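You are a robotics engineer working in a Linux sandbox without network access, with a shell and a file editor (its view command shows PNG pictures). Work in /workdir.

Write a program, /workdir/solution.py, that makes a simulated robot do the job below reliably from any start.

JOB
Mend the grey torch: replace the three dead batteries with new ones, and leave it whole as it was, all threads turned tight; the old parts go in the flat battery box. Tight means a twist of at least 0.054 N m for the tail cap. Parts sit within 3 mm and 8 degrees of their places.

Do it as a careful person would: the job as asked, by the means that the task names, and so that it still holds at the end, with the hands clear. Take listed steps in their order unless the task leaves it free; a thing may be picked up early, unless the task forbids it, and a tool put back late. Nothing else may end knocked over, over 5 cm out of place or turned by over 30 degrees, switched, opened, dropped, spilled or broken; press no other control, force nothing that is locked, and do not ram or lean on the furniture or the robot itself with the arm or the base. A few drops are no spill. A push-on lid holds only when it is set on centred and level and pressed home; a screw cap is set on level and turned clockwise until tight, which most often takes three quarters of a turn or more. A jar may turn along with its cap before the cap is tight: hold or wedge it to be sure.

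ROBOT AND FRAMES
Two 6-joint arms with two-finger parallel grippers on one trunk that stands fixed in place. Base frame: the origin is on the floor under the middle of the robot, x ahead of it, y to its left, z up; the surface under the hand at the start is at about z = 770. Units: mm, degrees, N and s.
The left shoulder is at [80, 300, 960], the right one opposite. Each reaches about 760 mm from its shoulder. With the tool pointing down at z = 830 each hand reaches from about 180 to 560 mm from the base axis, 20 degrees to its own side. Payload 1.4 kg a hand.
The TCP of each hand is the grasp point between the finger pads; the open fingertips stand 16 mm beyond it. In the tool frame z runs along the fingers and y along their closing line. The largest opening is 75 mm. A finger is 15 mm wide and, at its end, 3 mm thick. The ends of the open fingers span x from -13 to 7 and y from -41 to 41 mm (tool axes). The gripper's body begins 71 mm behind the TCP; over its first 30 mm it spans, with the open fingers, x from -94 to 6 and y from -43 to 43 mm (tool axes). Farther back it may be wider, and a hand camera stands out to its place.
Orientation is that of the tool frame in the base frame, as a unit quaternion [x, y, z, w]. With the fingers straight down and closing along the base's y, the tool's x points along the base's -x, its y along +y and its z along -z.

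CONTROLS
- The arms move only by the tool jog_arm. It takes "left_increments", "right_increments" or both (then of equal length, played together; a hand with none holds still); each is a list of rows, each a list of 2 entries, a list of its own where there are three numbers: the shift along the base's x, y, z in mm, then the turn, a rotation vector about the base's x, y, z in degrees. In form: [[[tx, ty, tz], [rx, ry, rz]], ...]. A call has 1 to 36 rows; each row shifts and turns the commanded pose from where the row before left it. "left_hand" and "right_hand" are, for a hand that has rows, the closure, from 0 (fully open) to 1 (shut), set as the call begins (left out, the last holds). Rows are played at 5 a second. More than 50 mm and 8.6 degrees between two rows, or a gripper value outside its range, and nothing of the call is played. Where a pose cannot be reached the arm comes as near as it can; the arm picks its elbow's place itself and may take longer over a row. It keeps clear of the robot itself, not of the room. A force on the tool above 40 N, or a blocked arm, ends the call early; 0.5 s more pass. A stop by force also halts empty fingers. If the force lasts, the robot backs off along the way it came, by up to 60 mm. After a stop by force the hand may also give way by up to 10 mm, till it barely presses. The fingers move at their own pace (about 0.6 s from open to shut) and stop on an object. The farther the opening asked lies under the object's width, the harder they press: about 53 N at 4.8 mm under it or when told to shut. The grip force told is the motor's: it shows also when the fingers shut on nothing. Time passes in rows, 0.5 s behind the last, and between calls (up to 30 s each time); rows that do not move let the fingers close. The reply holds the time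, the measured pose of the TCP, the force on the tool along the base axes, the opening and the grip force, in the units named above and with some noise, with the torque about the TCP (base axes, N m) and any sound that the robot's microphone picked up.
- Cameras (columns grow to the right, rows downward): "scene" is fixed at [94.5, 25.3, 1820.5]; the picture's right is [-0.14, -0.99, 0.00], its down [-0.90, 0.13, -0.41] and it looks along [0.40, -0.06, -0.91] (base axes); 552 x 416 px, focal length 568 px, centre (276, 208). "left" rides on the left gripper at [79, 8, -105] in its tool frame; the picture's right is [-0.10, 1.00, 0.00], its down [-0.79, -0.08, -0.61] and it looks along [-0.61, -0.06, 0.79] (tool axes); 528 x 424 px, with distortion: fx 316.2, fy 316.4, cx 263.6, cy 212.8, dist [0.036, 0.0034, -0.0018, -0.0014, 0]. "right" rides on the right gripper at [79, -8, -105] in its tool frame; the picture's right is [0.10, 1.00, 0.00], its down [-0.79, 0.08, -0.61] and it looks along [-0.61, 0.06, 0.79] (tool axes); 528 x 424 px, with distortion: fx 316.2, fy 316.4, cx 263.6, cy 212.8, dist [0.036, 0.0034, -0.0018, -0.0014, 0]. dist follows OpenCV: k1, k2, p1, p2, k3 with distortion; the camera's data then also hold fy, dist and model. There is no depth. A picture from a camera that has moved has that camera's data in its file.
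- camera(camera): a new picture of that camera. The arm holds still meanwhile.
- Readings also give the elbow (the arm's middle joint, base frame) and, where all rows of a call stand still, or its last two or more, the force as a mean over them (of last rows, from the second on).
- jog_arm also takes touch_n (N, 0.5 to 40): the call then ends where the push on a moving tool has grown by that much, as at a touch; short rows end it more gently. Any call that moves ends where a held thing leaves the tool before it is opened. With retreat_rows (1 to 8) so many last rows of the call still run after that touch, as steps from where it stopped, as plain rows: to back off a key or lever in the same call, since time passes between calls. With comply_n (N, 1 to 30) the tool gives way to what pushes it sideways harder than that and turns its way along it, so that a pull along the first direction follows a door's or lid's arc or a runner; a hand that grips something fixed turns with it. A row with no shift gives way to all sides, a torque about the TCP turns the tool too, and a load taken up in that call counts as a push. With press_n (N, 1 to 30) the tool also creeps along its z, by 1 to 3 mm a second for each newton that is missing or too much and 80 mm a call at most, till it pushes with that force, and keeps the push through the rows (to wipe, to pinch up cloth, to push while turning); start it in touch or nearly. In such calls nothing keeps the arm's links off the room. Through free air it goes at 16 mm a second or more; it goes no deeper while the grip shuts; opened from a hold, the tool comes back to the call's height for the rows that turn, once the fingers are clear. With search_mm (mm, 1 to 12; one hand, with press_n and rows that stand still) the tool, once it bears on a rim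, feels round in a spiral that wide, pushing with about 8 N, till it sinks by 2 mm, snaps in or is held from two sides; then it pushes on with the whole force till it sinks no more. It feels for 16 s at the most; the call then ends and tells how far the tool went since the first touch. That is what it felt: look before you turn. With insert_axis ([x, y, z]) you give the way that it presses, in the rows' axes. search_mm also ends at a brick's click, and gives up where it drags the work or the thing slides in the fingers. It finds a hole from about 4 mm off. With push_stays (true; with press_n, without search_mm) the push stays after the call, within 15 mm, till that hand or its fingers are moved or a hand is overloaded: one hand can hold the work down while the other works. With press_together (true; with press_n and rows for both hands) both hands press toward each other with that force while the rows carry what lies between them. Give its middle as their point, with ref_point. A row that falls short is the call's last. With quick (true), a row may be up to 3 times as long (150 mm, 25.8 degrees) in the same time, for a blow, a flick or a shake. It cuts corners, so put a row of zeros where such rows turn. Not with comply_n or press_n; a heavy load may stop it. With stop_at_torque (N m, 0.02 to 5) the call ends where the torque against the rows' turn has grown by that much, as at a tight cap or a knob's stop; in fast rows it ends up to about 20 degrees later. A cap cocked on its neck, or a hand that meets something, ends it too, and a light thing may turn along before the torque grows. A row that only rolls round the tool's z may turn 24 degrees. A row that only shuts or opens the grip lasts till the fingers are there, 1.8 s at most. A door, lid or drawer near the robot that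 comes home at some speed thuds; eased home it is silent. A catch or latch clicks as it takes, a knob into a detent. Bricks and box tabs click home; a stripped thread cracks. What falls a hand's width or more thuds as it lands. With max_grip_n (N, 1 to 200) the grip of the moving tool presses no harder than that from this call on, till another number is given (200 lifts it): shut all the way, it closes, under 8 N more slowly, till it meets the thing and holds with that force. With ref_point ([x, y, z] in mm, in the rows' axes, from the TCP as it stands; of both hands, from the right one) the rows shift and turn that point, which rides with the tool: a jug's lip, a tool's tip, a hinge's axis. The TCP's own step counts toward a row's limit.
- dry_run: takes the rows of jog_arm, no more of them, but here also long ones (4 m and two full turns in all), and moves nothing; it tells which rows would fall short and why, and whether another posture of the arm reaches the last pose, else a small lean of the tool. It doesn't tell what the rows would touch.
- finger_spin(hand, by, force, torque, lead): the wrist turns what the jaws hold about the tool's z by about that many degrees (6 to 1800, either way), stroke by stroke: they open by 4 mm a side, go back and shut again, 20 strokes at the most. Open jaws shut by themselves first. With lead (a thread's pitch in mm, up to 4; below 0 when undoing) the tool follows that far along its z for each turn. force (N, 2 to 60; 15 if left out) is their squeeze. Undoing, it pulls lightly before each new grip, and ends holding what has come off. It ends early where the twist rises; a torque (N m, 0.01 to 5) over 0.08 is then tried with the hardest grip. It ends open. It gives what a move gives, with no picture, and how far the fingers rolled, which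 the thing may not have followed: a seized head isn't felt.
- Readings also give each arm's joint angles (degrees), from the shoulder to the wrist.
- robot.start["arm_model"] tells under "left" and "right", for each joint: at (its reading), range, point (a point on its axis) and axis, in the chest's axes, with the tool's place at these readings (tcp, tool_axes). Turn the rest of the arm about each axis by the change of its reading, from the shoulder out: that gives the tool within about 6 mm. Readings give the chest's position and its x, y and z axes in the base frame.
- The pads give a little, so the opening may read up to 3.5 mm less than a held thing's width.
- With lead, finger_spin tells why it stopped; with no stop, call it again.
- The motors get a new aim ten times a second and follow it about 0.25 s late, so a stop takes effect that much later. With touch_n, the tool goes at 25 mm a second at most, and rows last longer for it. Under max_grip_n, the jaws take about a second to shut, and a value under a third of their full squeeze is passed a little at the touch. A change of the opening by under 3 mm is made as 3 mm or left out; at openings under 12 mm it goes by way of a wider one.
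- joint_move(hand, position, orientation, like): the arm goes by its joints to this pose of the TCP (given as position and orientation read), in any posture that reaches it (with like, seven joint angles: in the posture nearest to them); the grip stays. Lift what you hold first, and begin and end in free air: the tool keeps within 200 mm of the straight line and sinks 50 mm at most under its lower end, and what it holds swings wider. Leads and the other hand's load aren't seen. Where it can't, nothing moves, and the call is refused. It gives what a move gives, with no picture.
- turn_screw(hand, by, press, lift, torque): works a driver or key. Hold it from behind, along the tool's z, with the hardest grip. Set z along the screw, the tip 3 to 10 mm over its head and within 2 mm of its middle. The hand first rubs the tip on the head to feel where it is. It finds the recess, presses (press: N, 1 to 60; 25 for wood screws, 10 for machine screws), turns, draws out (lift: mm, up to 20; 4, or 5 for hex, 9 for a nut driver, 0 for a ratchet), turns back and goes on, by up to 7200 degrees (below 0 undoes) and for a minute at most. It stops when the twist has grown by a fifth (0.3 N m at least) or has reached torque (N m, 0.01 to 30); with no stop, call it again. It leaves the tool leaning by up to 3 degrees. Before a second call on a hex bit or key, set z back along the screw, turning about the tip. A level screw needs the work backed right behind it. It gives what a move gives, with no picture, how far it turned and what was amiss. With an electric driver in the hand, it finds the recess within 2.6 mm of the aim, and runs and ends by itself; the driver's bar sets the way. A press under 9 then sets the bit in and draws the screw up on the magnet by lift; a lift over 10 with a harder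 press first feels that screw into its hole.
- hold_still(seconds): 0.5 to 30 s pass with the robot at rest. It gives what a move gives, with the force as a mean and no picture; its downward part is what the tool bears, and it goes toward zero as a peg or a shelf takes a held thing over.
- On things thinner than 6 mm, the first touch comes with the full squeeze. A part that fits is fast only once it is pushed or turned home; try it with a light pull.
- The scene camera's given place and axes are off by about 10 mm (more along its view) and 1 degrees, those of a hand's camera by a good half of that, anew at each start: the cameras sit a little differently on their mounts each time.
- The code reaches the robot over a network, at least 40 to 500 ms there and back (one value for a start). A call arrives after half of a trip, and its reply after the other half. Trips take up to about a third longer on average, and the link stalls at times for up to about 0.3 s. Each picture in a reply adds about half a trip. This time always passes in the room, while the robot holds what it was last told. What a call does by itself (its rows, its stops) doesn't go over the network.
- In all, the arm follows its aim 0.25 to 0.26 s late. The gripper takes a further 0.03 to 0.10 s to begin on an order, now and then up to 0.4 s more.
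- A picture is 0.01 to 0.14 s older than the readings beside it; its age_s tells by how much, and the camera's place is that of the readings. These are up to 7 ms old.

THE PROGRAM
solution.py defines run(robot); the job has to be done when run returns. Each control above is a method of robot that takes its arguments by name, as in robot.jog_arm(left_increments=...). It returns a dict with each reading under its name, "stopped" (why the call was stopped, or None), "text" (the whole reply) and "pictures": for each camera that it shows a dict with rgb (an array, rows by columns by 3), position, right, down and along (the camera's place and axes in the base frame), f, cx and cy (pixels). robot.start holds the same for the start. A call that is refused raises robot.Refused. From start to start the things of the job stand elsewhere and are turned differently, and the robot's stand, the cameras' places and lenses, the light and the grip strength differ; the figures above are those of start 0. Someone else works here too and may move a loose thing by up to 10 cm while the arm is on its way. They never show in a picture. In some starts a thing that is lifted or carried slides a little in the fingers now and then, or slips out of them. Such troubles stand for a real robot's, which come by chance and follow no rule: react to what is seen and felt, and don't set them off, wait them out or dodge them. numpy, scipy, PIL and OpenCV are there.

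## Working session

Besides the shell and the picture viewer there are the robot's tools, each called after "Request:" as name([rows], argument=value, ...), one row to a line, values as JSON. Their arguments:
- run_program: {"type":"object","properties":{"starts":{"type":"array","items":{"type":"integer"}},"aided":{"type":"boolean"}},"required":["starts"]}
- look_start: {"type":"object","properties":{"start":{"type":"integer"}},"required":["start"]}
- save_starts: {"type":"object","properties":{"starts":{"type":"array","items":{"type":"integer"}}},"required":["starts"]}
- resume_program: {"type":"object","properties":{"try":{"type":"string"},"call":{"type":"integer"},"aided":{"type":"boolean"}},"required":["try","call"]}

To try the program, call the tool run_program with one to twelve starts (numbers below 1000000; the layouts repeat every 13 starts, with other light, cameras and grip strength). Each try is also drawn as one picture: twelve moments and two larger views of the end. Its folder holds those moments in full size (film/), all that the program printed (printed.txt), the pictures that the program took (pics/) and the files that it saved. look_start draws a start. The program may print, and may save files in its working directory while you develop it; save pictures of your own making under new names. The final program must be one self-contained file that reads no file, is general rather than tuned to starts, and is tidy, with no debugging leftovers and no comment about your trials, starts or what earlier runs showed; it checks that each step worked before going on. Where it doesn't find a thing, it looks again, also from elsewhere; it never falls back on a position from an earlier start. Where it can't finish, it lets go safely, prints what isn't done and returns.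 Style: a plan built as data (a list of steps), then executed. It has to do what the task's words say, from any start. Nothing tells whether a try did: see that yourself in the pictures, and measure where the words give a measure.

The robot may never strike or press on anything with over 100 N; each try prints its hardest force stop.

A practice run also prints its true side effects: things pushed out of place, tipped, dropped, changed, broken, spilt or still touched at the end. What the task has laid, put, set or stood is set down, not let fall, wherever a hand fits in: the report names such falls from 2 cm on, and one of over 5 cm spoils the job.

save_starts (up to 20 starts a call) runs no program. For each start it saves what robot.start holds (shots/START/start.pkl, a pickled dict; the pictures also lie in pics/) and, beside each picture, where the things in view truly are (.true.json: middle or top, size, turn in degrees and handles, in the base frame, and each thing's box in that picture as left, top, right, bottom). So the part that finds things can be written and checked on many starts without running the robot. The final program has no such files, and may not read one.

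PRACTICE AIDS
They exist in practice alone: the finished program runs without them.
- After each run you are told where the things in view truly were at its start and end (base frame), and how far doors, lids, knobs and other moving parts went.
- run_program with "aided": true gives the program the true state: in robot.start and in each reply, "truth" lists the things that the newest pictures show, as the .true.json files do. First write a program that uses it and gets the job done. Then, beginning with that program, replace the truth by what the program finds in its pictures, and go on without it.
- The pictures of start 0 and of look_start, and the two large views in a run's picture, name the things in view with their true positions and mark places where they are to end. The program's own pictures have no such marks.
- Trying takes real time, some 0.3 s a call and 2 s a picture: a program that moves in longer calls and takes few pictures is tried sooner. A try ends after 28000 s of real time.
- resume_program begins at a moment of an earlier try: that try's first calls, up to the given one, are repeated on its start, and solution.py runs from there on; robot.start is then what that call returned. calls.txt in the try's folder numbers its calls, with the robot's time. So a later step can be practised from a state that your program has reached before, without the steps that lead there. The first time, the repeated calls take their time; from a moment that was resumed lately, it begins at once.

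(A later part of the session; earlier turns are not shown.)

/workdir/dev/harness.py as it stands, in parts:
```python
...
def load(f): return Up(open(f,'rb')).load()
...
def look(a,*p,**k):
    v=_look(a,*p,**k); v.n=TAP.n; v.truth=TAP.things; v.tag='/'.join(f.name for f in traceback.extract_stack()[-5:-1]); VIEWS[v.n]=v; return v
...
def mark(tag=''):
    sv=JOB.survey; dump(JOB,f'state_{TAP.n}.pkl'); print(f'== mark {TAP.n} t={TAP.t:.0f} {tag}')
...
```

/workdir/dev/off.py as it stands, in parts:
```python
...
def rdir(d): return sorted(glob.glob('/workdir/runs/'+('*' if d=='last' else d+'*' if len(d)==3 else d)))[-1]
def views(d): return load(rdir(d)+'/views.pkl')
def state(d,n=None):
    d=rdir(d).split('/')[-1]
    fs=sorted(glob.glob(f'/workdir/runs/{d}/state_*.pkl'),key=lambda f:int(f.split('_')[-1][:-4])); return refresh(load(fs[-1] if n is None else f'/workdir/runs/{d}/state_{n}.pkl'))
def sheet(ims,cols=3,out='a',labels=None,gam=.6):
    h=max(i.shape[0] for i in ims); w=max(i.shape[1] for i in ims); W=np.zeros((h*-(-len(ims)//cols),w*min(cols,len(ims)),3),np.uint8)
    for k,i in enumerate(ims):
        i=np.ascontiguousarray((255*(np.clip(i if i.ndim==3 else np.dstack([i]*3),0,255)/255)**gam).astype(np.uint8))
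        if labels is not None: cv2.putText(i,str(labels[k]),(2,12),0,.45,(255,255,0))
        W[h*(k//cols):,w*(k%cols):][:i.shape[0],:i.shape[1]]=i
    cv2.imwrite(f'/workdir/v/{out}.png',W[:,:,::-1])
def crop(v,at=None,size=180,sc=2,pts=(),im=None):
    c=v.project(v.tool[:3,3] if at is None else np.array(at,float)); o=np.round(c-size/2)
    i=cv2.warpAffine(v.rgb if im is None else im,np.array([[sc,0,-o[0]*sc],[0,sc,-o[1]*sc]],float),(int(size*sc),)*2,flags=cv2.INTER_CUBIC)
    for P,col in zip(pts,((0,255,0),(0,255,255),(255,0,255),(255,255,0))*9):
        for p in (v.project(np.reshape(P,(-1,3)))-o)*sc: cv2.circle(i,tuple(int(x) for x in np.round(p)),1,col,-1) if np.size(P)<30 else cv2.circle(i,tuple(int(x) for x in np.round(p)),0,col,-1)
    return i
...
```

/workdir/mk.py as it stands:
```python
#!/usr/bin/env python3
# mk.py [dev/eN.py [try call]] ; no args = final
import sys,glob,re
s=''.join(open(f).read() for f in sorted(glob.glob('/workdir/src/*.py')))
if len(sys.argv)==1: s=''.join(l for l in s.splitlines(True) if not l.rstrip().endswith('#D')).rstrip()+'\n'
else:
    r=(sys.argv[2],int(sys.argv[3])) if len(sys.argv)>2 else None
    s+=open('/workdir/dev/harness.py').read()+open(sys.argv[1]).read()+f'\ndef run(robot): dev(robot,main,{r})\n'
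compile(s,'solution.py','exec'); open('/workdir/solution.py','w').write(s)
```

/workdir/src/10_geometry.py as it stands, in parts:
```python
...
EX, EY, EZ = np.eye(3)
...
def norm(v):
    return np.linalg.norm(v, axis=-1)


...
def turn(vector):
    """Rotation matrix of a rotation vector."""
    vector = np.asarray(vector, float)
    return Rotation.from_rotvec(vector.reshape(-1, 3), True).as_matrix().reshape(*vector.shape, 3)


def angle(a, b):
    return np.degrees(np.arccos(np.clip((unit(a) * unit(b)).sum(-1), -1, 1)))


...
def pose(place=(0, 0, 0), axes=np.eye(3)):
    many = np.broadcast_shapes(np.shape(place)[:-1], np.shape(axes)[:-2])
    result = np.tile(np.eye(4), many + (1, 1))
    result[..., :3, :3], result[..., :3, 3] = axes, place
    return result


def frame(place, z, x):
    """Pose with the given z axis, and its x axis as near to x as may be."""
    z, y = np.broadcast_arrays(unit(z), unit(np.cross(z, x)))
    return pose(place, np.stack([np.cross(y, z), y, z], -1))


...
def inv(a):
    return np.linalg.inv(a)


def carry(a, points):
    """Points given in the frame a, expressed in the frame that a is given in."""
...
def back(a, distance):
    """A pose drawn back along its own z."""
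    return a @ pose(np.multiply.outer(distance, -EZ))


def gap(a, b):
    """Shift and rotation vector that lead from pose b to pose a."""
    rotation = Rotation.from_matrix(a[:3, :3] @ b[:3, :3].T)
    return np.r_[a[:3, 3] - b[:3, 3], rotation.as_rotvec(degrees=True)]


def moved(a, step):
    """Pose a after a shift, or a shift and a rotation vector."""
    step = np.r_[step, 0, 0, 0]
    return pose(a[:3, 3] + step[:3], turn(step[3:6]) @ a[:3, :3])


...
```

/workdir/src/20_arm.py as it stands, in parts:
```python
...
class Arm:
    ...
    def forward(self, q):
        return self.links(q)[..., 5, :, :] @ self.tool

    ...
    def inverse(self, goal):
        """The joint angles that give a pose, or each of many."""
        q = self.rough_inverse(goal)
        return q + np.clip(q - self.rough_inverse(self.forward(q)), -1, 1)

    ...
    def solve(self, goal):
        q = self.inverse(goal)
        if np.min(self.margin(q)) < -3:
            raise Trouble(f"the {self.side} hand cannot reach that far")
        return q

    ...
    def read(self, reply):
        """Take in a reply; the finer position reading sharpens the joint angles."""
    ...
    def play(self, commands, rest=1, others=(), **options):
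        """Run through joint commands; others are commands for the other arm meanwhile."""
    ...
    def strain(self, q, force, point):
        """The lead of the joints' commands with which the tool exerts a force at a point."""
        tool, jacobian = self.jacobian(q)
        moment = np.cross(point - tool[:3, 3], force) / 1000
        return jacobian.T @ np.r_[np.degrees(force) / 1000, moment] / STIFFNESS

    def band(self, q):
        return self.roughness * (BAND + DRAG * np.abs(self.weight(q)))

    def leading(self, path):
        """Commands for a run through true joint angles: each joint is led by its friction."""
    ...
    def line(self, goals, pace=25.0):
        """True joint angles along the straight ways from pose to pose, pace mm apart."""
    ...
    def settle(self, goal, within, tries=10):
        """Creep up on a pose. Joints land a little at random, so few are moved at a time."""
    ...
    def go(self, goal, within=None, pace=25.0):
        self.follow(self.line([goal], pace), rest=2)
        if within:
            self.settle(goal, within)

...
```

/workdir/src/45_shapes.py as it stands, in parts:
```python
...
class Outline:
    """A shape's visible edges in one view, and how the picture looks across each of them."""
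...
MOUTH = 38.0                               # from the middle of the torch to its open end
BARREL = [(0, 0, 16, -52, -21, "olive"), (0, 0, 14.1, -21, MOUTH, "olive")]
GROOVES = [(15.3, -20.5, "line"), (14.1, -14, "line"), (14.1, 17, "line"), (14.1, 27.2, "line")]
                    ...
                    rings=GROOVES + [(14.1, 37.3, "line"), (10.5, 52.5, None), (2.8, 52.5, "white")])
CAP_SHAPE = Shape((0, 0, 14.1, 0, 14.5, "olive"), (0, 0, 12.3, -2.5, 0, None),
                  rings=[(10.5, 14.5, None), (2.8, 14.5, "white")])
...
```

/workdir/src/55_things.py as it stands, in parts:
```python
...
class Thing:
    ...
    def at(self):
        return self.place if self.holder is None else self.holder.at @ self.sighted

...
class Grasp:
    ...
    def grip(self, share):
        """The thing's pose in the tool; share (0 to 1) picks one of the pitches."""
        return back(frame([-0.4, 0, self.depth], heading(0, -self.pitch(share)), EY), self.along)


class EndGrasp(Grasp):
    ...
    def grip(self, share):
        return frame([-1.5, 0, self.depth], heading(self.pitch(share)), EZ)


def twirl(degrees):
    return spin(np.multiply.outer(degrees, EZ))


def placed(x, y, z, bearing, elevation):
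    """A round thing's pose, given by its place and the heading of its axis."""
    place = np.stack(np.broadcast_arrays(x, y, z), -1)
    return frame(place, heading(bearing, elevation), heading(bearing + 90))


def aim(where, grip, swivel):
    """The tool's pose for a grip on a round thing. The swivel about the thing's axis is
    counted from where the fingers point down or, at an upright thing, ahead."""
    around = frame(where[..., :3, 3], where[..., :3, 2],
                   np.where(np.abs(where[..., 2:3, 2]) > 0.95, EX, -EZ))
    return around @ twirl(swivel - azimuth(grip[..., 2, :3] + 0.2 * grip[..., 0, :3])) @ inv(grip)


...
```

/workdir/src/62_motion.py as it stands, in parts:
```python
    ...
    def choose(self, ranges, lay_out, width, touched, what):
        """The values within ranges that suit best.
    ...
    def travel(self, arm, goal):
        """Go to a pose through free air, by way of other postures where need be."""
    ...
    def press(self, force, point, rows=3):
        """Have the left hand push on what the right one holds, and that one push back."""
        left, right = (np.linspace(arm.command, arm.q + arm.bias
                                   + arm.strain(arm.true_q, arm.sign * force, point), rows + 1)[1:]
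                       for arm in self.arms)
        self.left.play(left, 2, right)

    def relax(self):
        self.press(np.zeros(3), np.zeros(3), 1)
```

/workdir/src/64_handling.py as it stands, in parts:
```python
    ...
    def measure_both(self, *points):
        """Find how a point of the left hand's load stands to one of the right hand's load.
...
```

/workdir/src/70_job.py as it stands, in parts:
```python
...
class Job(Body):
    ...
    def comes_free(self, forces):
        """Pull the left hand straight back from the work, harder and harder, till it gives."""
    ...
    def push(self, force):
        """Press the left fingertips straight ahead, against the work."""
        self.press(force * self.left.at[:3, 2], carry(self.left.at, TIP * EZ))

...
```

View /workdir/v/a.png

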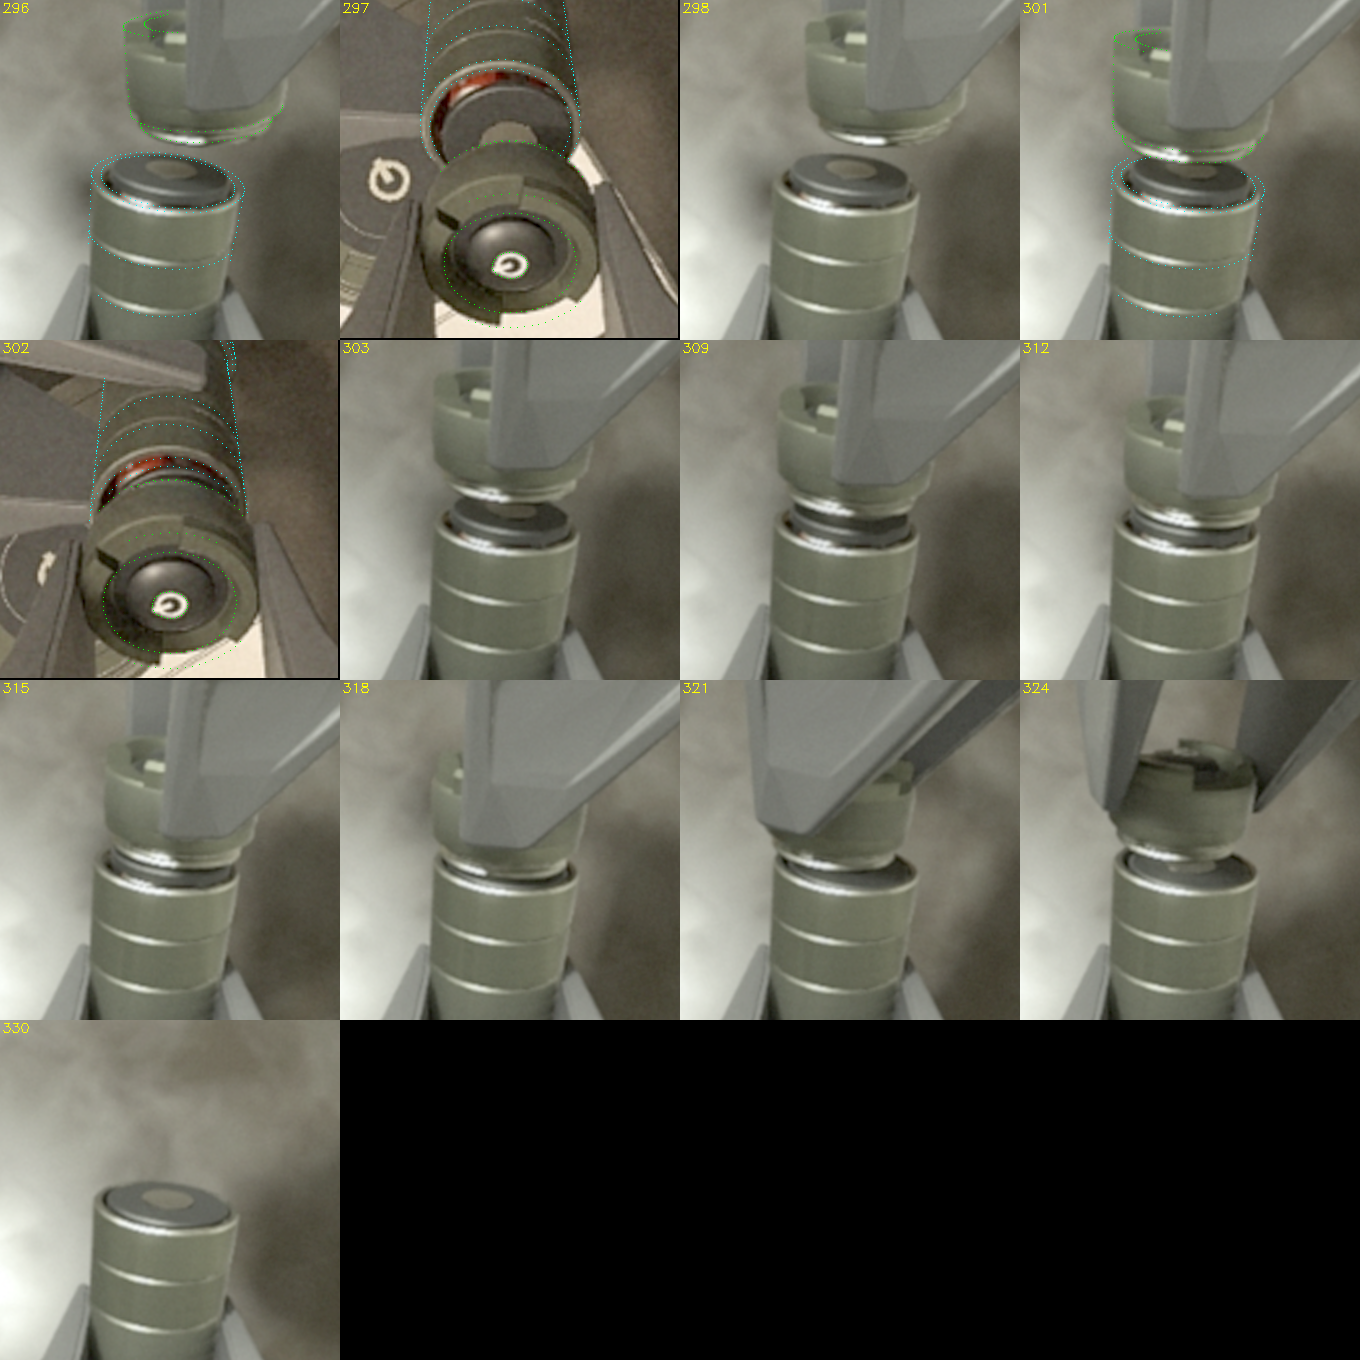

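```bash
cd /workdir
cat > dev/tmp.py <<'E'
exec(open('/workdir/dev/off.py').read())
j=state('035',295); L=load(rdir('036')+'/log.pkl'); C={a:a.forward(a.command) for a in j.arms}; R=j.torch.at[:3,:3]
print([(a.bias,a.roughness,a.band(a.q)) for a in state('036').arms][0])
for n,name,kw,r in L:
    if name!='jog_arm': continue
    out=[]
    for a in j.arms:
        for s in kw.get(a.side+'_increments',[]): C[a]=moved(C[a],(np.array(s)@a.base[:3,:3].T).ravel())
        a.read(r); out+=[a.side[0],(carry(a.at,[0,0,20] if a.side=='left' else [32,0,6])@R).round(1),'lag',(a.inverse(C[a])-a.q).round(1)]
    if n>306: print(n,*out,j.left.q.round())
E
python dev/tmp.py | sed 's/  */ /g'
```

```text
(array([ 0.06, -0.03, -0.06, -0.03, 0.04, 0.04]), array([1.22, 1.12, 1.12, 1.09, 1.18, 1.09]), array([0.27, 0.75, 0.91, 0.96, 0.69, 0.55]))
307 l [-557.6 -575.7 537.1] lag [ 0.1 -0.1 -0.1 -1. 0.1 0.1] r [-562.7 -578.6 532.7] lag [-0.1 -0.1 -0.1 1. -1.7 -0.8] [ 13. 7. 134. 1. 56. 73.]
308 l [-557.6 -575.8 537.1] lag [ 0.1 -0.1 -0.1 -1.1 0.1 0.1] r [-562.7 -578.6 532.7] lag [-0.1 -0.1 -0.1 1. -1.7 -0.8] [ 13. 7. 134. 1. 56. 73.]
310 l [-556.8 -577.7 532.2] lag [ 0.7 0.9 -0.5 -1.3 1.2 0.9] r [-562.5 -578.5 532.5] lag [ 0.1 -0.1 -0.2 1.1 -1.8 -0.8] [ 14. 8. 134. -0. 57. 73.]
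311 l [-556.7 -577.6 532.1] lag [ 0.7 0.8 -0.5 -1.3 1.2 0.9] r [-562.4 -578.5 532.3] lag [ 0.1 -0.1 -0.2 1. -1.8 -0.8] [ 14. 8. 134. -0. 57. 73.]
313 l [-556.7 -577.6 532. ] lag [ 0.4 0.3 0. -0.4 0.8 0.1] r [-562.5 -578.6 532.5] lag [ 0.6 -0.6 -0.4 0.8 -3.7 -0.4] [ 14. 8. 134. 0. 57. 73.]
314 l [-556.8 -577.6 531.9] lag [ 0.4 0.3 0. -0.4 0.8 0.1] r [-562.5 -578.6 532.4] lag [ 0.6 -0.6 -0.4 0.8 -3.7 -0.4] [ 14. 8. 134. 0. 57. 73.]
316 l [-557. -575.6 530.9] lag [ 0.7 -0.6 -0.8 0.5 1.4 -0.6] r [-562.7 -579.1 533.3] lag [ 0.5 -0.6 -0.4 1. -3.3 -0.4] [ 15. 8. 132. 1. 57. 60.]
317 l [-557. -575.5 530.9] lag [ 0.7 -0.6 -0.8 0.4 1.4 -0.4] r [-562.7 -579. 533.2] lag [ 0.5 -0.6 -0.5 1. -3.3 -0.4] [ 15. 8. 132. 1. 57. 59.]
319 l [-553.5 -571.9 530.9] lag [ 0.7 -1. -0.9 -0.3 1.5 -0.5] r [-562.6 -579. 533.1] lag [ 0.5 -0.6 -0.5 1.1 -3.3 -0.4] [ 17. 7. 130. 4. 58. 32.]
320 l [-553.4 -572.2 531. ] lag [ 0.7 -0.9 -0.9 -0.4 1.4 -0.3] r [-562.6 -578.9 533.1] lag [ 0.5 -0.6 -0.5 1. -3.3 -0.4] [ 17. 7. 130. 4. 58. 32.]
322 l [-548.4 -570.9 531.1] lag [ 0.7 -1. 0.8 -1.2 0.4 -0.4] r [-562.7 -578.8 533.2] lag [ 0.6 -0.6 -0.5 0.9 -3.3 -0.4] [ 21. 5. 130. 5. 60. -4.]
323 l [-548.3 -570.8 531.1] lag [ 0.7 -1. 0.8 -1.2 0.4 -0.3] r [-562.7 -578.8 533.2] lag [ 0.6 -0.6 -0.5 0.9 -3.3 -0.4] [ 21. 4. 130. 5. 60. -4.]
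325 l [-548.2 -570.8 531.1] lag [ 0.2 -0.1 -0.1 -0. 0. 0. ] r [-562.6 -578.7 532.9] lag [ 0. 0. -0.1 0.5 -0.9 -0.2] [ 21. 5. 130. 5. 60. -4.]
326 l [-548.2 -570.8 531.1] lag [ 0.2 -0.1 -0.1 -0. 0. 0. ] r [-562.5 -578.6 532.9] lag [ 0. -0. -0.1 0.5 -0.9 -0.2] [ 21. 5. 130. 5. 60. -4.]
327 l [-548. -570.9 531.2] lag [-0.1 -0.6 -0.2 0.8 0.2 0. ] r [-558.3 -574.9 518.7] lag [-0.4 0.8 -0.4 0.4 0.1 -0.2] [ 21. 5. 130. 5. 60. -4.]
328 l [-547.9 -570.9 531.1] lag [ 0.1 -0.1 -0.1 -0. 0. 0.1] r [-558.1 -574.2 518.4] lag [-0.2 0. -0.2 0.5 -0.7 -0.3] [ 21. 5. 130. 5. 60. -4.]
329 l [-544.7 -569. 554.2] lag [-0.3 -1.3 0.7 1. -1. -0.5] r [-558.1 -574.2 518.3] lag [-0.2 0. -0.2 0.5 -0.7 -0.3] [ 19. 0. 131. 11. 59. -6.]
```

```bash
cd /workdir && cat > dev/tmp.py <<'E'
exec(open('/workdir/dev/off.py').read())
j=state('035',295); e=state('036'); L=load(rdir('036')+'/log.pkl'); a=j.left; C=a.forward(a.command)
j.cap.grip=j.cap.sighted=e.cap.grip; j.torch.sighted=e.torch.sighted; a.bias,a.roughness=e.left.bias,e.left.roughness
for n,name,kw,r in L:
    if name!='jog_arm': continue
    cs=[]
    for s in kw.get('left_increments',[]): C=moved(C,(np.array(s)@a.base[:3,:3].T).ravel()); cs.append(a.inverse(C))
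    q0=a.q
    for x in j.arms: x.read(r)
    if n in(316,319,322):
        T=j.torch.at; g=frame(carry(T,(MOUTH+1.5)*EZ),T[:3,2],j.cap.at[:3,0])@inv(j.cap.grip)
        print(n,'err',a.true_q-a.inverse(g),'strain',a.strain(a.true_q,-3*T[:3,2],j.cap.at[:3,3]),'F',a.force@T[:3,:3],'M',a.moment@T[:3,:3]); print('   dq',a.q-q0); print(np.array(cs)[::3]-q0)
E
python dev/tmp.py | sed 's/  */ /g'
```

```text
316 err [ 0.02 0.34 0.29 -0.68 -0.39 0.05] strain [ 0.28 0.44 0.11 -0.29 0.55 -0. ] F [1.02 2.41 0.65] M [-0.04 -0.07 0.01]
 dq [ 1.1 -0.11 -1.63 0.99 0.5 -13.6 ]
[[ 1.19 -0.68 -1.16 0.64 1.77 -3.69]
 [ 1.77 -0.73 -2.45 1.5 1.88 -14.21]]
319 err [ 0.02 0.53 0. 0.78 -0.45 -0.64] strain [ 0.28 0.43 0.09 -0.54 0.32 0. ] F [1.91 2.15 0.14] M [-0.01 0.03 0.01]
 dq [ 2.31 -0.7 -2.48 2.71 0.69 -27.5 ]
[[ 0.88 -0.84 -1.43 1.29 1.75 -3.55]
 [ 1.58 -1.05 -2.34 1.78 1.9 -12.76]
 [ 2.4 -1.38 -3.05 2.18 2.07 -21.9 ]
 [ 3. -1.66 -3.39 2.41 2.2 -27.96]]
322 err [ 0.07 0.55 0.18 1.35 0.31 -0.94] strain [ 0.28 0.43 0.09 -0.65 -0.11 -0. ] F [ 0.33 -4.22 -0.67] M [0.05 0.02 0.06]
 dq [ 4.06 -2.5 0.3 1.1 2.01 -35.71]
[[ 0.94 -1.11 -0.43 -2.19 1.46 -2.86]
 [ 1.92 -1.65 -1.2 -0.92 1.69 -11.92]
 [ 2.95 -2.29 -1.13 -0.16 1.94 -20.96]
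 [ 4.01 -3. 0.01 0.07 2.21 -30.02]
 [ 4.72 -3.51 1.1 -0.07 2.4 -36.07]]
```

```bash
cd /workdir && cat > dev/e20.py <<'E'
def main(j):
    left,right,torch,cap=j.left,j.right,j.torch,j.cap
    torch.grip=torch.sighted=frame([-6.4,0,6],EX,torch.grip[:3,0])
    rel=lambda:carry(inv(torch.at)@cap.at,-2.5*EZ)-MOUTH*EZ
    def truth():
        right.look(); T={t['name']:np.array(t.get('centre',t.get('top'))) for t in TAP.things}; return ((T['tail cap']-T['torch'])@torch.at[:3,:3]).round(1)
    def rep(tag,t=True): print(tag,TAP.n,rel().round(1),'F',(left.force@torch.at[:3,:3]).round(),'true',truth() if t else '')
    over=lambda h,t=0,x=0,y=0:frame(carry(torch.at,[x,y,MOUTH+h+2.5]),torch.at[:3,2],cap.at[:3,0])@twirl(t)@inv(cap.grip)
    j.measure_both(-2.5*EZ,MOUTH*EZ); left.go(over(8),0.8,pace=3)
    j.measure_both(-2.5*EZ,MOUTH*EZ); left.go(over(2),0.6,pace=3); rep('hover')
    left.go(over(-3),pace=2); j.push(6); rep('pushed'); j.relax(); h0=rel()[2]
    for k in range(3):
        left.settle(over(h0+1),0.4); rep('centred',0); left.settle(over(h0-1),0.5,1); j.push(4); rep('pushed'); j.relax()
    for k in range(9):
        left.settle(over(h0-0.7,-10),0.8,3); rep('turn',k%3==2)
    j.relax(); print(j.comes_free([4])); rep('end')
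E
./mk.py dev/e20.py 035_start3 295
```

```text
(no output)
```

Request:
resume_program(try="035_start3", call=295, aided=true)

```text
start 3: the program ran to its end; ended at 679 s after 77 calls; force stops 0; side effects: torch is still touched; torch/cap is still touched; picture: runs/037_start3/film.png
truly, at the start (base frame, mm): torch middle [316.0, 228.0, 822.0], turned -39.0 degrees; new white battery middle [387.0, 355.0, 798.0], turned 149.0 degrees; new white battery middle [386.0, 310.0, 798.0], turned 149.0 degrees; new white battery middle [386.0, 265.0, 798.0], turned 149.0 degrees; tail cap middle [316.0, 228.0, 867.0], turned -39.0 degrees; flat battery box top [556.0, -125.0, 773.0], turned -77.0 degrees; lower case middle [415.0, -305.0, 796.0], turned -90.0 degrees; battery stand middle [404.0, 310.0, 781.0], turned -91.0 degrees; grey torch button middle [316.0, 228.0, 875.0], slid to -0.0 (shut 0.0, open 2.0); assembly board middle [355.0, -305.0, 779.0], turned -90.0 degrees; upper case middle [305.0, -305.0, 792.0], turned -90.0 degrees; grey torch zoom head middle [316.0, 228.0, 786.0], slid to 0.0 (shut 0.0, open 14.0); dynamo middle [415.0, -170.0, 791.0], turned -90.0 degrees; lamp board middle [415.0, -440.0, 794.0], turned -90.0 degrees; test battery box middle [542.0, -280.0, 791.0], turned -95.0 degrees; untested alkaline battery middle [542.0, -306.0, 779.0], turned 17.0 degrees
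truly, at the end (base frame, mm): battery carrier middle [400.0, 46.0, 847.0], turned 88.0 degrees; torch middle [405.0, 36.0, 838.0], turned 52.0 degrees; new white battery middle [387.0, 355.0, 798.0], turned 149.0 degrees; new white battery middle [386.0, 310.0, 798.0], turned 149.0 degrees; new white battery middle [386.0, 265.0, 798.0], turned 149.0 degrees; tail cap middle [377.0, 92.0, 900.0], turned 163.0 degrees; dead battery middle [401.0, 50.0, 841.0], turned -62.0 degrees; dead battery middle [394.0, 44.0, 849.0], turned 118.0 degrees; flat battery box top [556.0, -125.0, 773.0], turned -77.0 degrees; grey torch button middle [375.0, 97.0, 905.0], slid to -0.0 (shut 0.0, open 2.0); grey torch zoom head middle [418.0, 12.0, 814.0], slid to 0.2 (shut 0.0, open 14.0); storage cell middle [405.0, -53.0, 789.0], turned -90.0 degrees; storage cell middle [325.0, -53.0, 789.0], turned -90.0 degrees; small gear middle [415.0, -105.0, 788.0], turned -90.0 degrees; drive gear middle [310.0, -105.0, 792.0], turned -90.0 degrees; dynamo middle [415.0, -170.0, 791.0], turned -90.0 degrees
truly, parts that move: grey torch button slides from 0 (shut) to 2 (open) mm: -0 at the start, -0 to -0 on the way, -0 at the end; grey torch zoom head slides from 0 (shut) to 14 (open) mm: 0 at the start, 0 to 0.2 on the way, 0.2 at the end; grey torch carrier third contact spring slides from 0 (shut) to 3 (open) mm: 1.1 at the start, 1.1 to 1.1 on the way, 1.1 at the end
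```

```bash
cd /workdir && ./lg | grep -v '^ *[~^]*$' | grep -v measure
```

```text
 both [ 9.6 -3.6 8. ] [10.8 -2.4 8.9] [ 5. -6.4 10. ] [ 4.5 -5. 11.1]
 both [0.5 0.5 8. ] [5.8 3.3 6. ] [-0.5 0.7 5.9] [-0.7 1.3 7.6]
hover 304 [-0.2 0.5 1.7] F [0. 1. 1.] true [-0.9 0.9 51.4]
pushed 307 [ 1.6 0.5 -2.4] F [0. 0. 4.] true [ 1.3 0.9 49. ]
centred 317 [-0.1 0.1 -1. ] F [ 1. 0. -2.] true 
 unsettled 318 [ 0.07 -1.35 -0.61 0.38 -0.35 -0.07]
pushed 319 [ 0.8 0.1 -1.9] F [ 0. -2. 2.] true [ 1.3 0.9 49. ]
centred 328 [ 0.1 -0.4 -0.8] F [ 1. 0. -1.] true 
 unsettled 329 [-0.72 -1.49 -0.9 0.23 -0.31 -0.32]
pushed 330 [ 0.7 -0.9 -1.8] F [ 0. -2. 2.] true [ 1.4 0.1 48.7]
centred 339 [-0. -0.4 -0.9] F [-0. -1. -0.] true 
 unsettled 340 [-0.66 -1.87 -0.86 0.21 -0.25 -0.39]
pushed 341 [ 1. -0.7 -1.8] F [-0. -0. 3.] true [ 1.5 1.1 49. ]
 unsettled 346 [ 0.97 -0.92 0.97 0.29 0.03 -0.03]
turn 346 [ 0.9 0.6 -1.3] F [-0. 1. 0.] true 
turn 347 [ 0.2 0.6 -1.9] F [2. 3. 1.] true 
 unsettled 350 [-0.06 -0.75 0.06 0.43 -0.08 0.07]
turn 350 [ 0.3 -0.5 -1.6] F [-0. -0. 1.] true [ 1.3 1. 49. ]
 unsettled 354 [ 0.79 -0.11 1. 0.42 0.1 -0.19]
turn 354 [ 0.4 0.6 -2. ] F [0. 1. 1.] true 
turn 355 [-0. 0.6 -2.3] F [2. 2. 2.] true 
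 unsettled 358 [-0.11 -0.39 0.3 0.31 -0.43 0.05]
turn 358 [ 0.1 -0.2 -1.7] F [ 1. -3. -2.] true [ 1.8 1.6 50. ]
turn 360 [ 0.4 0.3 -2.4] F [ 1. -2. -0.] true 
 unsettled 363 [-1.09 -0.48 0.27 0.11 -0.19 0.34]
turn 363 [ 0.4 -0.8 -2.2] F [ 1. -1. -1.] true 
 unsettled 366 [-0.01 -0.63 0.18 -0.36 -0.56 0.39]
turn 366 [ 0.6 -0.2 -1.7] F [ 1. -1. -1.] true [ 2.5 1.4 50.6]
 pull 369 4 16.2 28.2
True
end 371 [-5.6 -2.1 38.6] F [-0. -3. -4.] true [-5.9 -1.2 87.9]
== mark 372 t=678 end
```

```bash
cd /workdir; cat > dev/tmp.py <<'E'
exec(open('/workdir/dev/off.py').read())
for run in('027','028'):
  for n,v in views(run).items():
    T={t['name']:np.array(t.get('centre',t.get('top'))) for t in v.truth}
    if 100<n<195 and 'torch' in T and 'tail cap' in T: print(n,norm(T['torch']-T['tail cap']).round(1),end='; ')
  print()
v=views('037'); v=v[max(v)]
for t in v.truth:
    if t['name'] in('torch','tail cap','battery carrier'): print(t)
E
python dev/tmp.py; ./lg 028 | grep "pull\|grip\|!"; ls runs/011*/pics | tail -12; grep -c . runs/011*/calls.txt
```

```text
101 44.4; 104 45.4; 108 44.8; 129 45.1; 133 45.1; 137 45.1; 146 45.1; 159 46.3; 167 46.3; 179 47.0; 188 364.6; 
106 45.4; 112 45.4; 115 45.7; 133 45.0; 137 44.6; 140 46.3; 148 45.0; 158 46.3; 172 46.0; 183 47.0; 193 373.9; 
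{'name': 'battery carrier', 'centre': [400.0, 46.0, 847.0], 'size': [24.0, 24.0, 54.0], 'yaw': 88.0, 'tilt': 49, 'foot_top_z': [818.0, 876.0]}
{'name': 'torch', 'centre': [405.0, 36.0, 838.0], 'size': [29.0, 29.0, 80.0], 'yaw': 52.0, 'tilt': 49, 'foot_top_z': [797.0, 880.0]}
{'name': 'tail cap', 'centre': [377.0, 92.0, 900.0], 'size': [29.0, 29.0, 18.0], 'yaw': 163.0, 'tilt': 48, 'foot_top_z': [879.0, 921.0]}
 grip 95 torch 28.2
 grip 119 torch 28.0
 grip 142 tail cap 28.0
 pull 144 5 3.0 28.0
 grip 152 tail cap 28.2
 pull 154 5 2.3 28.2
 grip 166 tail cap 28.0
 pull 168 5 3.2 28.0
 grip 177 tail cap 27.8
 pull 179 5 2.2 27.8
 grip 186 tail cap 27.8
 pull 188 5 22.1 27.8
208_right.json
208_right.png
213_right.json
213_right.png
217_right.json
217_right.png
221_right.json
221_right.png
225_right.json
225_right.png
229_right.json
229_right.png
192
```

```bash
cd /workdir && cat > dev/e21.py <<'E'
def main(j):
    left,right,torch,cap=j.left,j.right,j.torch,j.cap
    left.go(back(left.at,50),pace=10)
    eye=(right.at@right.mount)
    def lay(u,v,d,az,el,sw):
        p=carry(eye,np.stack([u*d,v*d,d],-1)); w=placed(*p.T,az,el); t=aim(w,cap.grip,sw)
        return np.abs(angle(w[:,:3,2],p-eye[:3,3])-30)/5+d/50,[{left:t,right:np.broadcast_to(right.at,t.shape)}]
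    v=j.choose([(-.6,.6),(-.5,.1),(70,150),(-180,180),(-90,90),(-180,180)],lay,None,None,'show')
    j.travel(left,lay(*v[:,None])[1][0][left][0]); v=right.look(); v.cap=cap.at
E
./mk.py dev/e21.py 035_start3 295
```

```text
(no output)
```

Request:
resume_program(try="035_start3", call=295, aided=true)

```text
start 3: the program ran to its end; ended at 596 s after 3 calls; force stops 0; side effects: torch is still touched; torch/cap is still touched; picture: runs/038_start3/film.png
truly, at the start (base frame, mm): torch middle [316.0, 228.0, 822.0], turned -39.0 degrees; new white battery middle [387.0, 355.0, 798.0], turned 149.0 degrees; new white battery middle [386.0, 310.0, 798.0], turned 149.0 degrees; new white battery middle [386.0, 265.0, 798.0], turned 149.0 degrees; tail cap middle [316.0, 228.0, 867.0], turned -39.0 degrees; flat battery box top [556.0, -125.0, 773.0], turned -77.0 degrees; lower case middle [415.0, -305.0, 796.0], turned -90.0 degrees; battery stand middle [404.0, 310.0, 781.0], turned -91.0 degrees; grey torch button middle [316.0, 228.0, 875.0], slid to -0.0 (shut 0.0, open 2.0); assembly board middle [355.0, -305.0, 779.0], turned -90.0 degrees; upper case middle [305.0, -305.0, 792.0], turned -90.0 degrees; grey torch zoom head middle [316.0, 228.0, 786.0], slid to 0.0 (shut 0.0, open 14.0); dynamo middle [415.0, -170.0, 791.0], turned -90.0 degrees; lamp board middle [415.0, -440.0, 794.0], turned -90.0 degrees; test battery box middle [542.0, -280.0, 791.0], turned -95.0 degrees; untested alkaline battery middle [542.0, -306.0, 779.0], turned 17.0 degrees
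truly, at the end (base frame, mm): battery carrier middle [396.0, 61.0, 864.0], turned 152.0 degrees; torch middle [402.0, 50.0, 853.0], turned 53.0 degrees; new white battery middle [387.0, 355.0, 798.0], turned 149.0 degrees; new white battery middle [386.0, 310.0, 798.0], turned 149.0 degrees; new white battery middle [386.0, 265.0, 798.0], turned 149.0 degrees; tail cap middle [345.0, 49.0, 931.0], turned -141.0 degrees; dead battery middle [393.0, 62.0, 858.0], turned -61.0 degrees; dead battery middle [394.0, 57.0, 869.0], turned 119.0 degrees; grey torch button middle [338.0, 50.0, 932.0], slid to -0.0 (shut 0.0, open 2.0); grey torch carrier third contact spring middle [396.0, 78.0, 879.0], slid to 1.1 (shut 0.0, open 3.0); grey torch zoom head middle [415.0, 27.0, 828.0], slid to 0.2 (shut 0.0, open 14.0); storage cell middle [325.0, -53.0, 789.0], turned -90.0 degrees; small gear middle [415.0, -105.0, 788.0], turned -90.0 degrees; drive gear middle [310.0, -105.0, 792.0], turned -90.0 degrees; torch leaflet middle [589.0, 196.0, 903.0], turned -92.0 degrees; dynamo middle [415.0, -170.0, 791.0], turned -90.0 degrees
truly, parts that move: grey torch button slides from 0 (shut) to 2 (open) mm: -0 at the start, -0 to -0 on the way, -0 at the end; grey torch zoom head slides from 0 (shut) to 14 (open) mm: 0 at the start, 0 to 0.2 on the way, 0.2 at the end; grey torch carrier third contact spring slides from 0 (shut) to 3 (open) mm: 1.1 at the start, 1.1 to 1.1 on the way, 1.1 at the end
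```

```bash
cd /workdir && ./lg | tail -5; cat > dev/tmp.py <<'E'
exec(open('/workdir/dev/off.py').read())
V=views('last'); v=V[max(V)]; a=views('034')[257]; b=views('035')[327]
sheet([crop(v,v.cap[:3,3],120,4),crop(a,carry(a.tool,[32,0,6]),120,4),crop(b,carry(b.tool,[0,0,16]),100,4.8)],3)
E
python dev/tmp.py
```

```text
 choose show [ -0.58 -0.5 70.56 168.18 5.93 -10.16] 6.21
== mark 298 t=596 end
```

View /workdir/v/a.png

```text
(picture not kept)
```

```bash
cd /workdir
cat > dev/tmp.py <<'E'
import sys; sys.path.insert(0,'/workdir/dev'); from ed import *
sub('45','(0, 0, 12.3, -2.5, 0, None)','(0, 0, SPIGOT[0], SPIGOT[2], 0, None)','(0, 0, 16, -52, -21','(0, 0, 16, -54, -21',
'BARREL = ','SPIGOT = np.array([12.5, 0, -3.8])          # a point on the lip of the cap\'s threaded ring\nBARREL = ')
E
python dev/tmp.py
cat > dev/e20.py <<'E'
def main(j):
    left,right,torch,cap=j.left,j.right,j.torch,j.cap
    torch.grip=torch.sighted=frame([-6.4,0,6],EX,torch.grip[:3,0]); lip=SPIGOT*EZ
    j.measure_both(lip,MOUTH*EZ)
    G=lambda:frame(cap.grip[:3,3],cap.grip[:3,2],EX)@pose(SPIGOT)
    x0=left.at[:3,0]; M=lambda:frame(carry(torch.at,MOUTH*EZ),torch.at[:3,2],x0)
    rel=lambda:inv(M())@left.at@G()
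    def truth():
        right.look(); T={t['name']:np.array(t.get('centre',t.get('top'))) for t in TAP.things}; return ((T['tail cap']-T['torch'])@M()[:3,:3]).round(1)
    def rep(tag,t=False): print(tag,TAP.n,gap(rel(),np.eye(4)).round(1),'F',(left.force@M()[:3,:3]).round(),truth() if t else '')
    at=lambda p,dip:M()@pose(p,turn(dip*EY))@inv(G())
    left.go(at([11,0,5],16),1,pace=3); j.measure_both(lip,MOUTH*EZ)
    left.go(at([9,0,-1],16),pace=3); j.press(M()[:3,:3]@[0,0,-7],(left.at@G())[:3,3]); rep('flush',1); j.relax()
    for v in (0,-1.3,1.3):
        left.go(at([10.5,v,2],16),0.6,pace=3); rep('hover')
        left.settle(at([10.5,v,-1.5],16),0.5,1); rep('touch')
        for f in (0,1,2,3):
            j.press(M()[:3,:3]@[f,0,-5],(left.at@G())[:3,3],2); rep(f'slide{f}',f==3)
            if rel()[0,3]>16: break
        else:
            F=M()[:3,:3]@[1.5,0,-6]; j.press(F,(left.at@G())[:3,3],2)
            for dip in (12,8,4,0):
                path=left.line([at(rel()[:3,3],dip)],1.5); p=(left.at@G())[:3,3]
                left.play([c+left.strain(q,F,p) for c,q in zip(left.leading(path),path)],2); rep(f'dip{dip}')
            j.push(6); rep('flat',1); j.relax(); rep('relaxed')
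            if truth()[2]<48: break
        j.relax(); left.go(back(left.at,6),pace=3)
    mark('in')
    for k in range(2):
        here=cap.at; path=left.solve(here@twirl(-np.linspace(0,60,13)[1:])@inv(cap.grip)); j.push(4)
        left.play([c+left.strain(q,-4*here[:3,2],here[:3,3]) for c,q in zip(left.leading(path),path)],2); rep('turn',1)
    j.relax(); print(j.comes_free([4])); rep('end')
E
./mk.py dev/e20.py 035_start3 295
```

```text
(no output)
```

Request:
resume_program(try="035_start3", call=295, aided=true)

```text
start 3: the program ran to its end; ended at 719 s after 93 calls; force stops 0; side effects: torch is still touched; torch/cap is still touched; picture: runs/039_start3/film.png
truly, at the start (base frame, mm): torch middle [316.0, 228.0, 822.0], turned -39.0 degrees; new white battery middle [387.0, 355.0, 798.0], turned 149.0 degrees; new white battery middle [386.0, 310.0, 798.0], turned 149.0 degrees; new white battery middle [386.0, 265.0, 798.0], turned 149.0 degrees; tail cap middle [316.0, 228.0, 867.0], turned -39.0 degrees; flat battery box top [556.0, -125.0, 773.0], turned -77.0 degrees; lower case middle [415.0, -305.0, 796.0], turned -90.0 degrees; battery stand middle [404.0, 310.0, 781.0], turned -91.0 degrees; grey torch button middle [316.0, 228.0, 875.0], slid to -0.0 (shut 0.0, open 2.0); assembly board middle [355.0, -305.0, 779.0], turned -90.0 degrees; upper case middle [305.0, -305.0, 792.0], turned -90.0 degrees; grey torch zoom head middle [316.0, 228.0, 786.0], slid to 0.0 (shut 0.0, open 14.0); dynamo middle [415.0, -170.0, 791.0], turned -90.0 degrees; lamp board middle [415.0, -440.0, 794.0], turned -90.0 degrees; test battery box middle [542.0, -280.0, 791.0], turned -95.0 degrees; untested alkaline battery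 middle [542.0, -306.0, 779.0], turned 17.0 degrees
truly, at the end (base frame, mm): battery carrier middle [384.0, 62.0, 843.0], turned 128.0 degrees; torch middle [389.0, 52.0, 833.0], turned 55.0 degrees; new white battery middle [387.0, 355.0, 798.0], turned 149.0 degrees; new white battery middle [386.0, 310.0, 798.0], turned 149.0 degrees; new white battery middle [386.0, 265.0, 798.0], turned 149.0 degrees; tail cap middle [367.0, 114.0, 892.0], turned 120.0 degrees; dead battery middle [382.0, 64.0, 837.0], turned -64.0 degrees; dead battery middle [380.0, 58.0, 847.0], turned 116.0 degrees; flat battery box top [556.0, -125.0, 773.0], turned -77.0 degrees; grey torch button middle [365.0, 118.0, 898.0], slid to -0.0 (shut 0.0, open 2.0); grey torch zoom head middle [401.0, 29.0, 808.0], slid to 0.2 (shut 0.0, open 14.0); storage cell middle [325.0, -53.0, 789.0], turned -90.0 degrees; small gear middle [415.0, -105.0, 788.0], turned -90.0 degrees; drive gear middle [310.0, -105.0, 792.0], turned -90.0 degrees; battery stand middle [404.0, 310.0, 781.0], turned -91.0 degrees; dynamo middle [415.0, -170.0, 791.0], turned -90.0 degrees
truly, parts that move: grey torch button slides from 0 (shut) to 2 (open) mm: -0 at the start, -0 to -0 on the way, -0 at the end; grey torch zoom head slides from 0 (shut) to 14 (open) mm: 0 at the start, 0 to 0.2 on the way, 0.2 at the end; grey torch carrier third contact spring slides from 0 (shut) to 3 (open) mm: 1.1 at the start, 1.1 to 1.1 on the way, 1.1 at the end
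```

```bash
cd /workdir && ./lg | grep -v '^ *[~^]*$' | grep -v "measure\|unsettled"; cat > dev/t27.py <<'E'
exec(open('/workdir/dev/off.py').read())
V=views('last'); ims=[];L=[]
for n,v in list(V.items())[2:]:
    F=getattr(v,'fits',[]); r=v.side=='right'
    ims.append(crop(v,carry(v.tool,[32,0,8]) if r else carry(v.tool,[0,0,30]),150 if r else 130,1.8 if r else 2.1,[Outline(f[0],f[2],v,2).points for f in F])); L.append(n)
sheet(ims,5,labels=L)
E
python dev/t27.py
```

```text
 both [ 9.6 -3.6 6.8] [12.4 -4.8 5.5] [ 5. -6.4 5.9] [ 5.3 -6.4 7. ]
 both [ 0.5 -0.8 8.9] [ 6.3 3.5 10. ] [ 0.5 -1. 7.7] [-0.5 1.5 11.1]
flush 307 [ 7. -1.1 -1. 0.5 16.1 0.1] F [ 1. -0. 5.] [-2.2 -1.2 54.3]
hover 315 [10.5 0.1 2.3 0. 15.7 0.2] F [-2. 1. -2.] 
touch 316 [11.1 0.3 0.6 0.2 15.3 0.2] F [2. 0. 3.] 
slide0 317 [10.6 1.7 -4.2 1.6 14.9 0.2] F [-0. 1. 3.] 
slide1 318 [11.6 1.3 -4.5 1.6 14.6 0.2] F [-0. 1. 4.] 
slide2 319 [12.9 1.2 -4.7 1.5 14.3 0.2] F [-2. 0. 4.] 
slide3 320 [13.5 1.2 -4.8 1.5 14.2 0.1] F [-2. 1. 4.] [ 2. 0.8 49.9]
dip12 323 [14.3 1.5 -6.4 -0.1 11.9 -0.1] F [ 1. -2. 5.] 
dip8 324 [14.7 0.1 -7.4 -0.3 8.2 -0. ] F [ 2. -3. 5.] 
dip4 325 [14.5 -0.3 -7.9 -0.2 5.7 -0. ] F [ 3. -2. 7.] 
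dip0 326 [15.7 -0.4 -7.4 -0.3 0.5 0.1] F [ 4. -3. 6.] 
flat 327 [15. -0. -7.3 -0.3 0.7 0.1] F [0. 0. 6.] [ 0.5 0.3 46.8]
relaxed 329 [14. 1.5 -4.8 -0.6 0.9 0.3] F [-1. -1. 0.] 
hover 337 [11.1 -0.3 2.3 0.7 15. -0.2] F [ 1. 1. -1.] 
touch 338 [ 7.2 -1.8 0. -0.1 17.5 -0.3] F [-1. -0. 1.] 
slide0 339 [ 6. -0.2 -4.7 1.1 17.3 -0.2] F [0. 2. 3.] 
slide1 340 [ 7.5 -0. -5.8 1.4 16.7 -0.3] F [-2. 1. 4.] 
slide2 341 [ 8.8 -0.2 -5.7 1.4 16.5 -0.3] F [-2. -0. 3.] 
slide3 342 [ 9.3 -0.2 -5.5 1.4 16.4 -0.3] F [-2. -0. 3.] [-1.4 0.1 49.2]
dip12 345 [10.8 -0.5 -7.3 -0.4 11.9 -0.1] F [ 2. -3. 7.] 
dip8 346 [10.8 -0.3 -7. -0.1 7.9 0. ] F [ 2. -2. 7.] 
dip4 347 [10.8 0. -6.8 -0.4 4.1 0.3] F [ 3. -2. 7.] 
dip0 348 [10.8 0.2 -6. -0.1 -0.1 0. ] F [ 3. -2. 7.] 
flat 349 [10.2 0.5 -5.6 -0.2 -0. 0.1] F [ 1. -2. 6.] [-4.6 -0.6 48.4]
relaxed 351 [ 8.4 2.6 -3.1 -0.3 0.2 0.2] F [-0. 0. -1.] 
hover 361 [10.6 1.9 2.7 0.8 15.3 -0. ] F [ 1. 0. -1.] 
touch 362 [ 7.1 0. 0.4 0.5 16.3 0.2] F [ 1. -0. 2.] 
slide0 363 [ 6.7 -0. -4.4 1.7 16. 0.1] F [0. 0. 4.] 
slide1 364 [ 8.2 -0.1 -5.9 2. 15.6 0.1] F [-1. -0. 5.] 
slide2 365 [ 9.1 -0.2 -6.1 1.9 15.4 0. ] F [-1. -0. 4.] 
slide3 366 [ 9.8 -0.5 -6.2 1.9 15.3 0. ] F [-1. 0. 5.] [-1.6 -0.4 49.2]
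dip12 369 [11.1 -0.3 -7.3 0. 12.1 -0. ] F [ 2. -3. 7.] 
dip8 370 [10.8 -0.4 -7. -0.1 8.1 -0.1] F [ 2. -3. 8.] 
dip4 371 [11. -0.2 -6.6 -0.2 4.1 -0. ] F [ 3. -2. 6.] 
dip0 372 [11. 0.4 -5.8 -0.3 0.4 0.2] F [ 3. -1. 8.] 
flat 373 [10.6 0.6 -5.7 -0.3 0.5 0.2] F [ 2. -1. 5.] [-3.8 0.1 48.5]
relaxed 375 [ 9.8 1.4 -4.2 -0.6 0.6 0.3] F [-1. -0. 1.] 
== mark 378 t=700 in
turn 380 [ 1.3 -15.5 -3.2 -0.7 0.5 -59.4] F [ 0. -1. 0.] [-6.8 -5.4 49.6]
turn 383 [ -9.8 -16.1 -3.5 -0.7 -0. -119.1] F [-1. 2. 1.] [-5.1 -5.5 47.9]
 pull 386 4 13.4 28.2
True
end 388 [ -12.3 -14.1 36.5 -4.6 -3.2 -118.7] F [-1. -1. -3.] 
== mark 388 t=719 end
```

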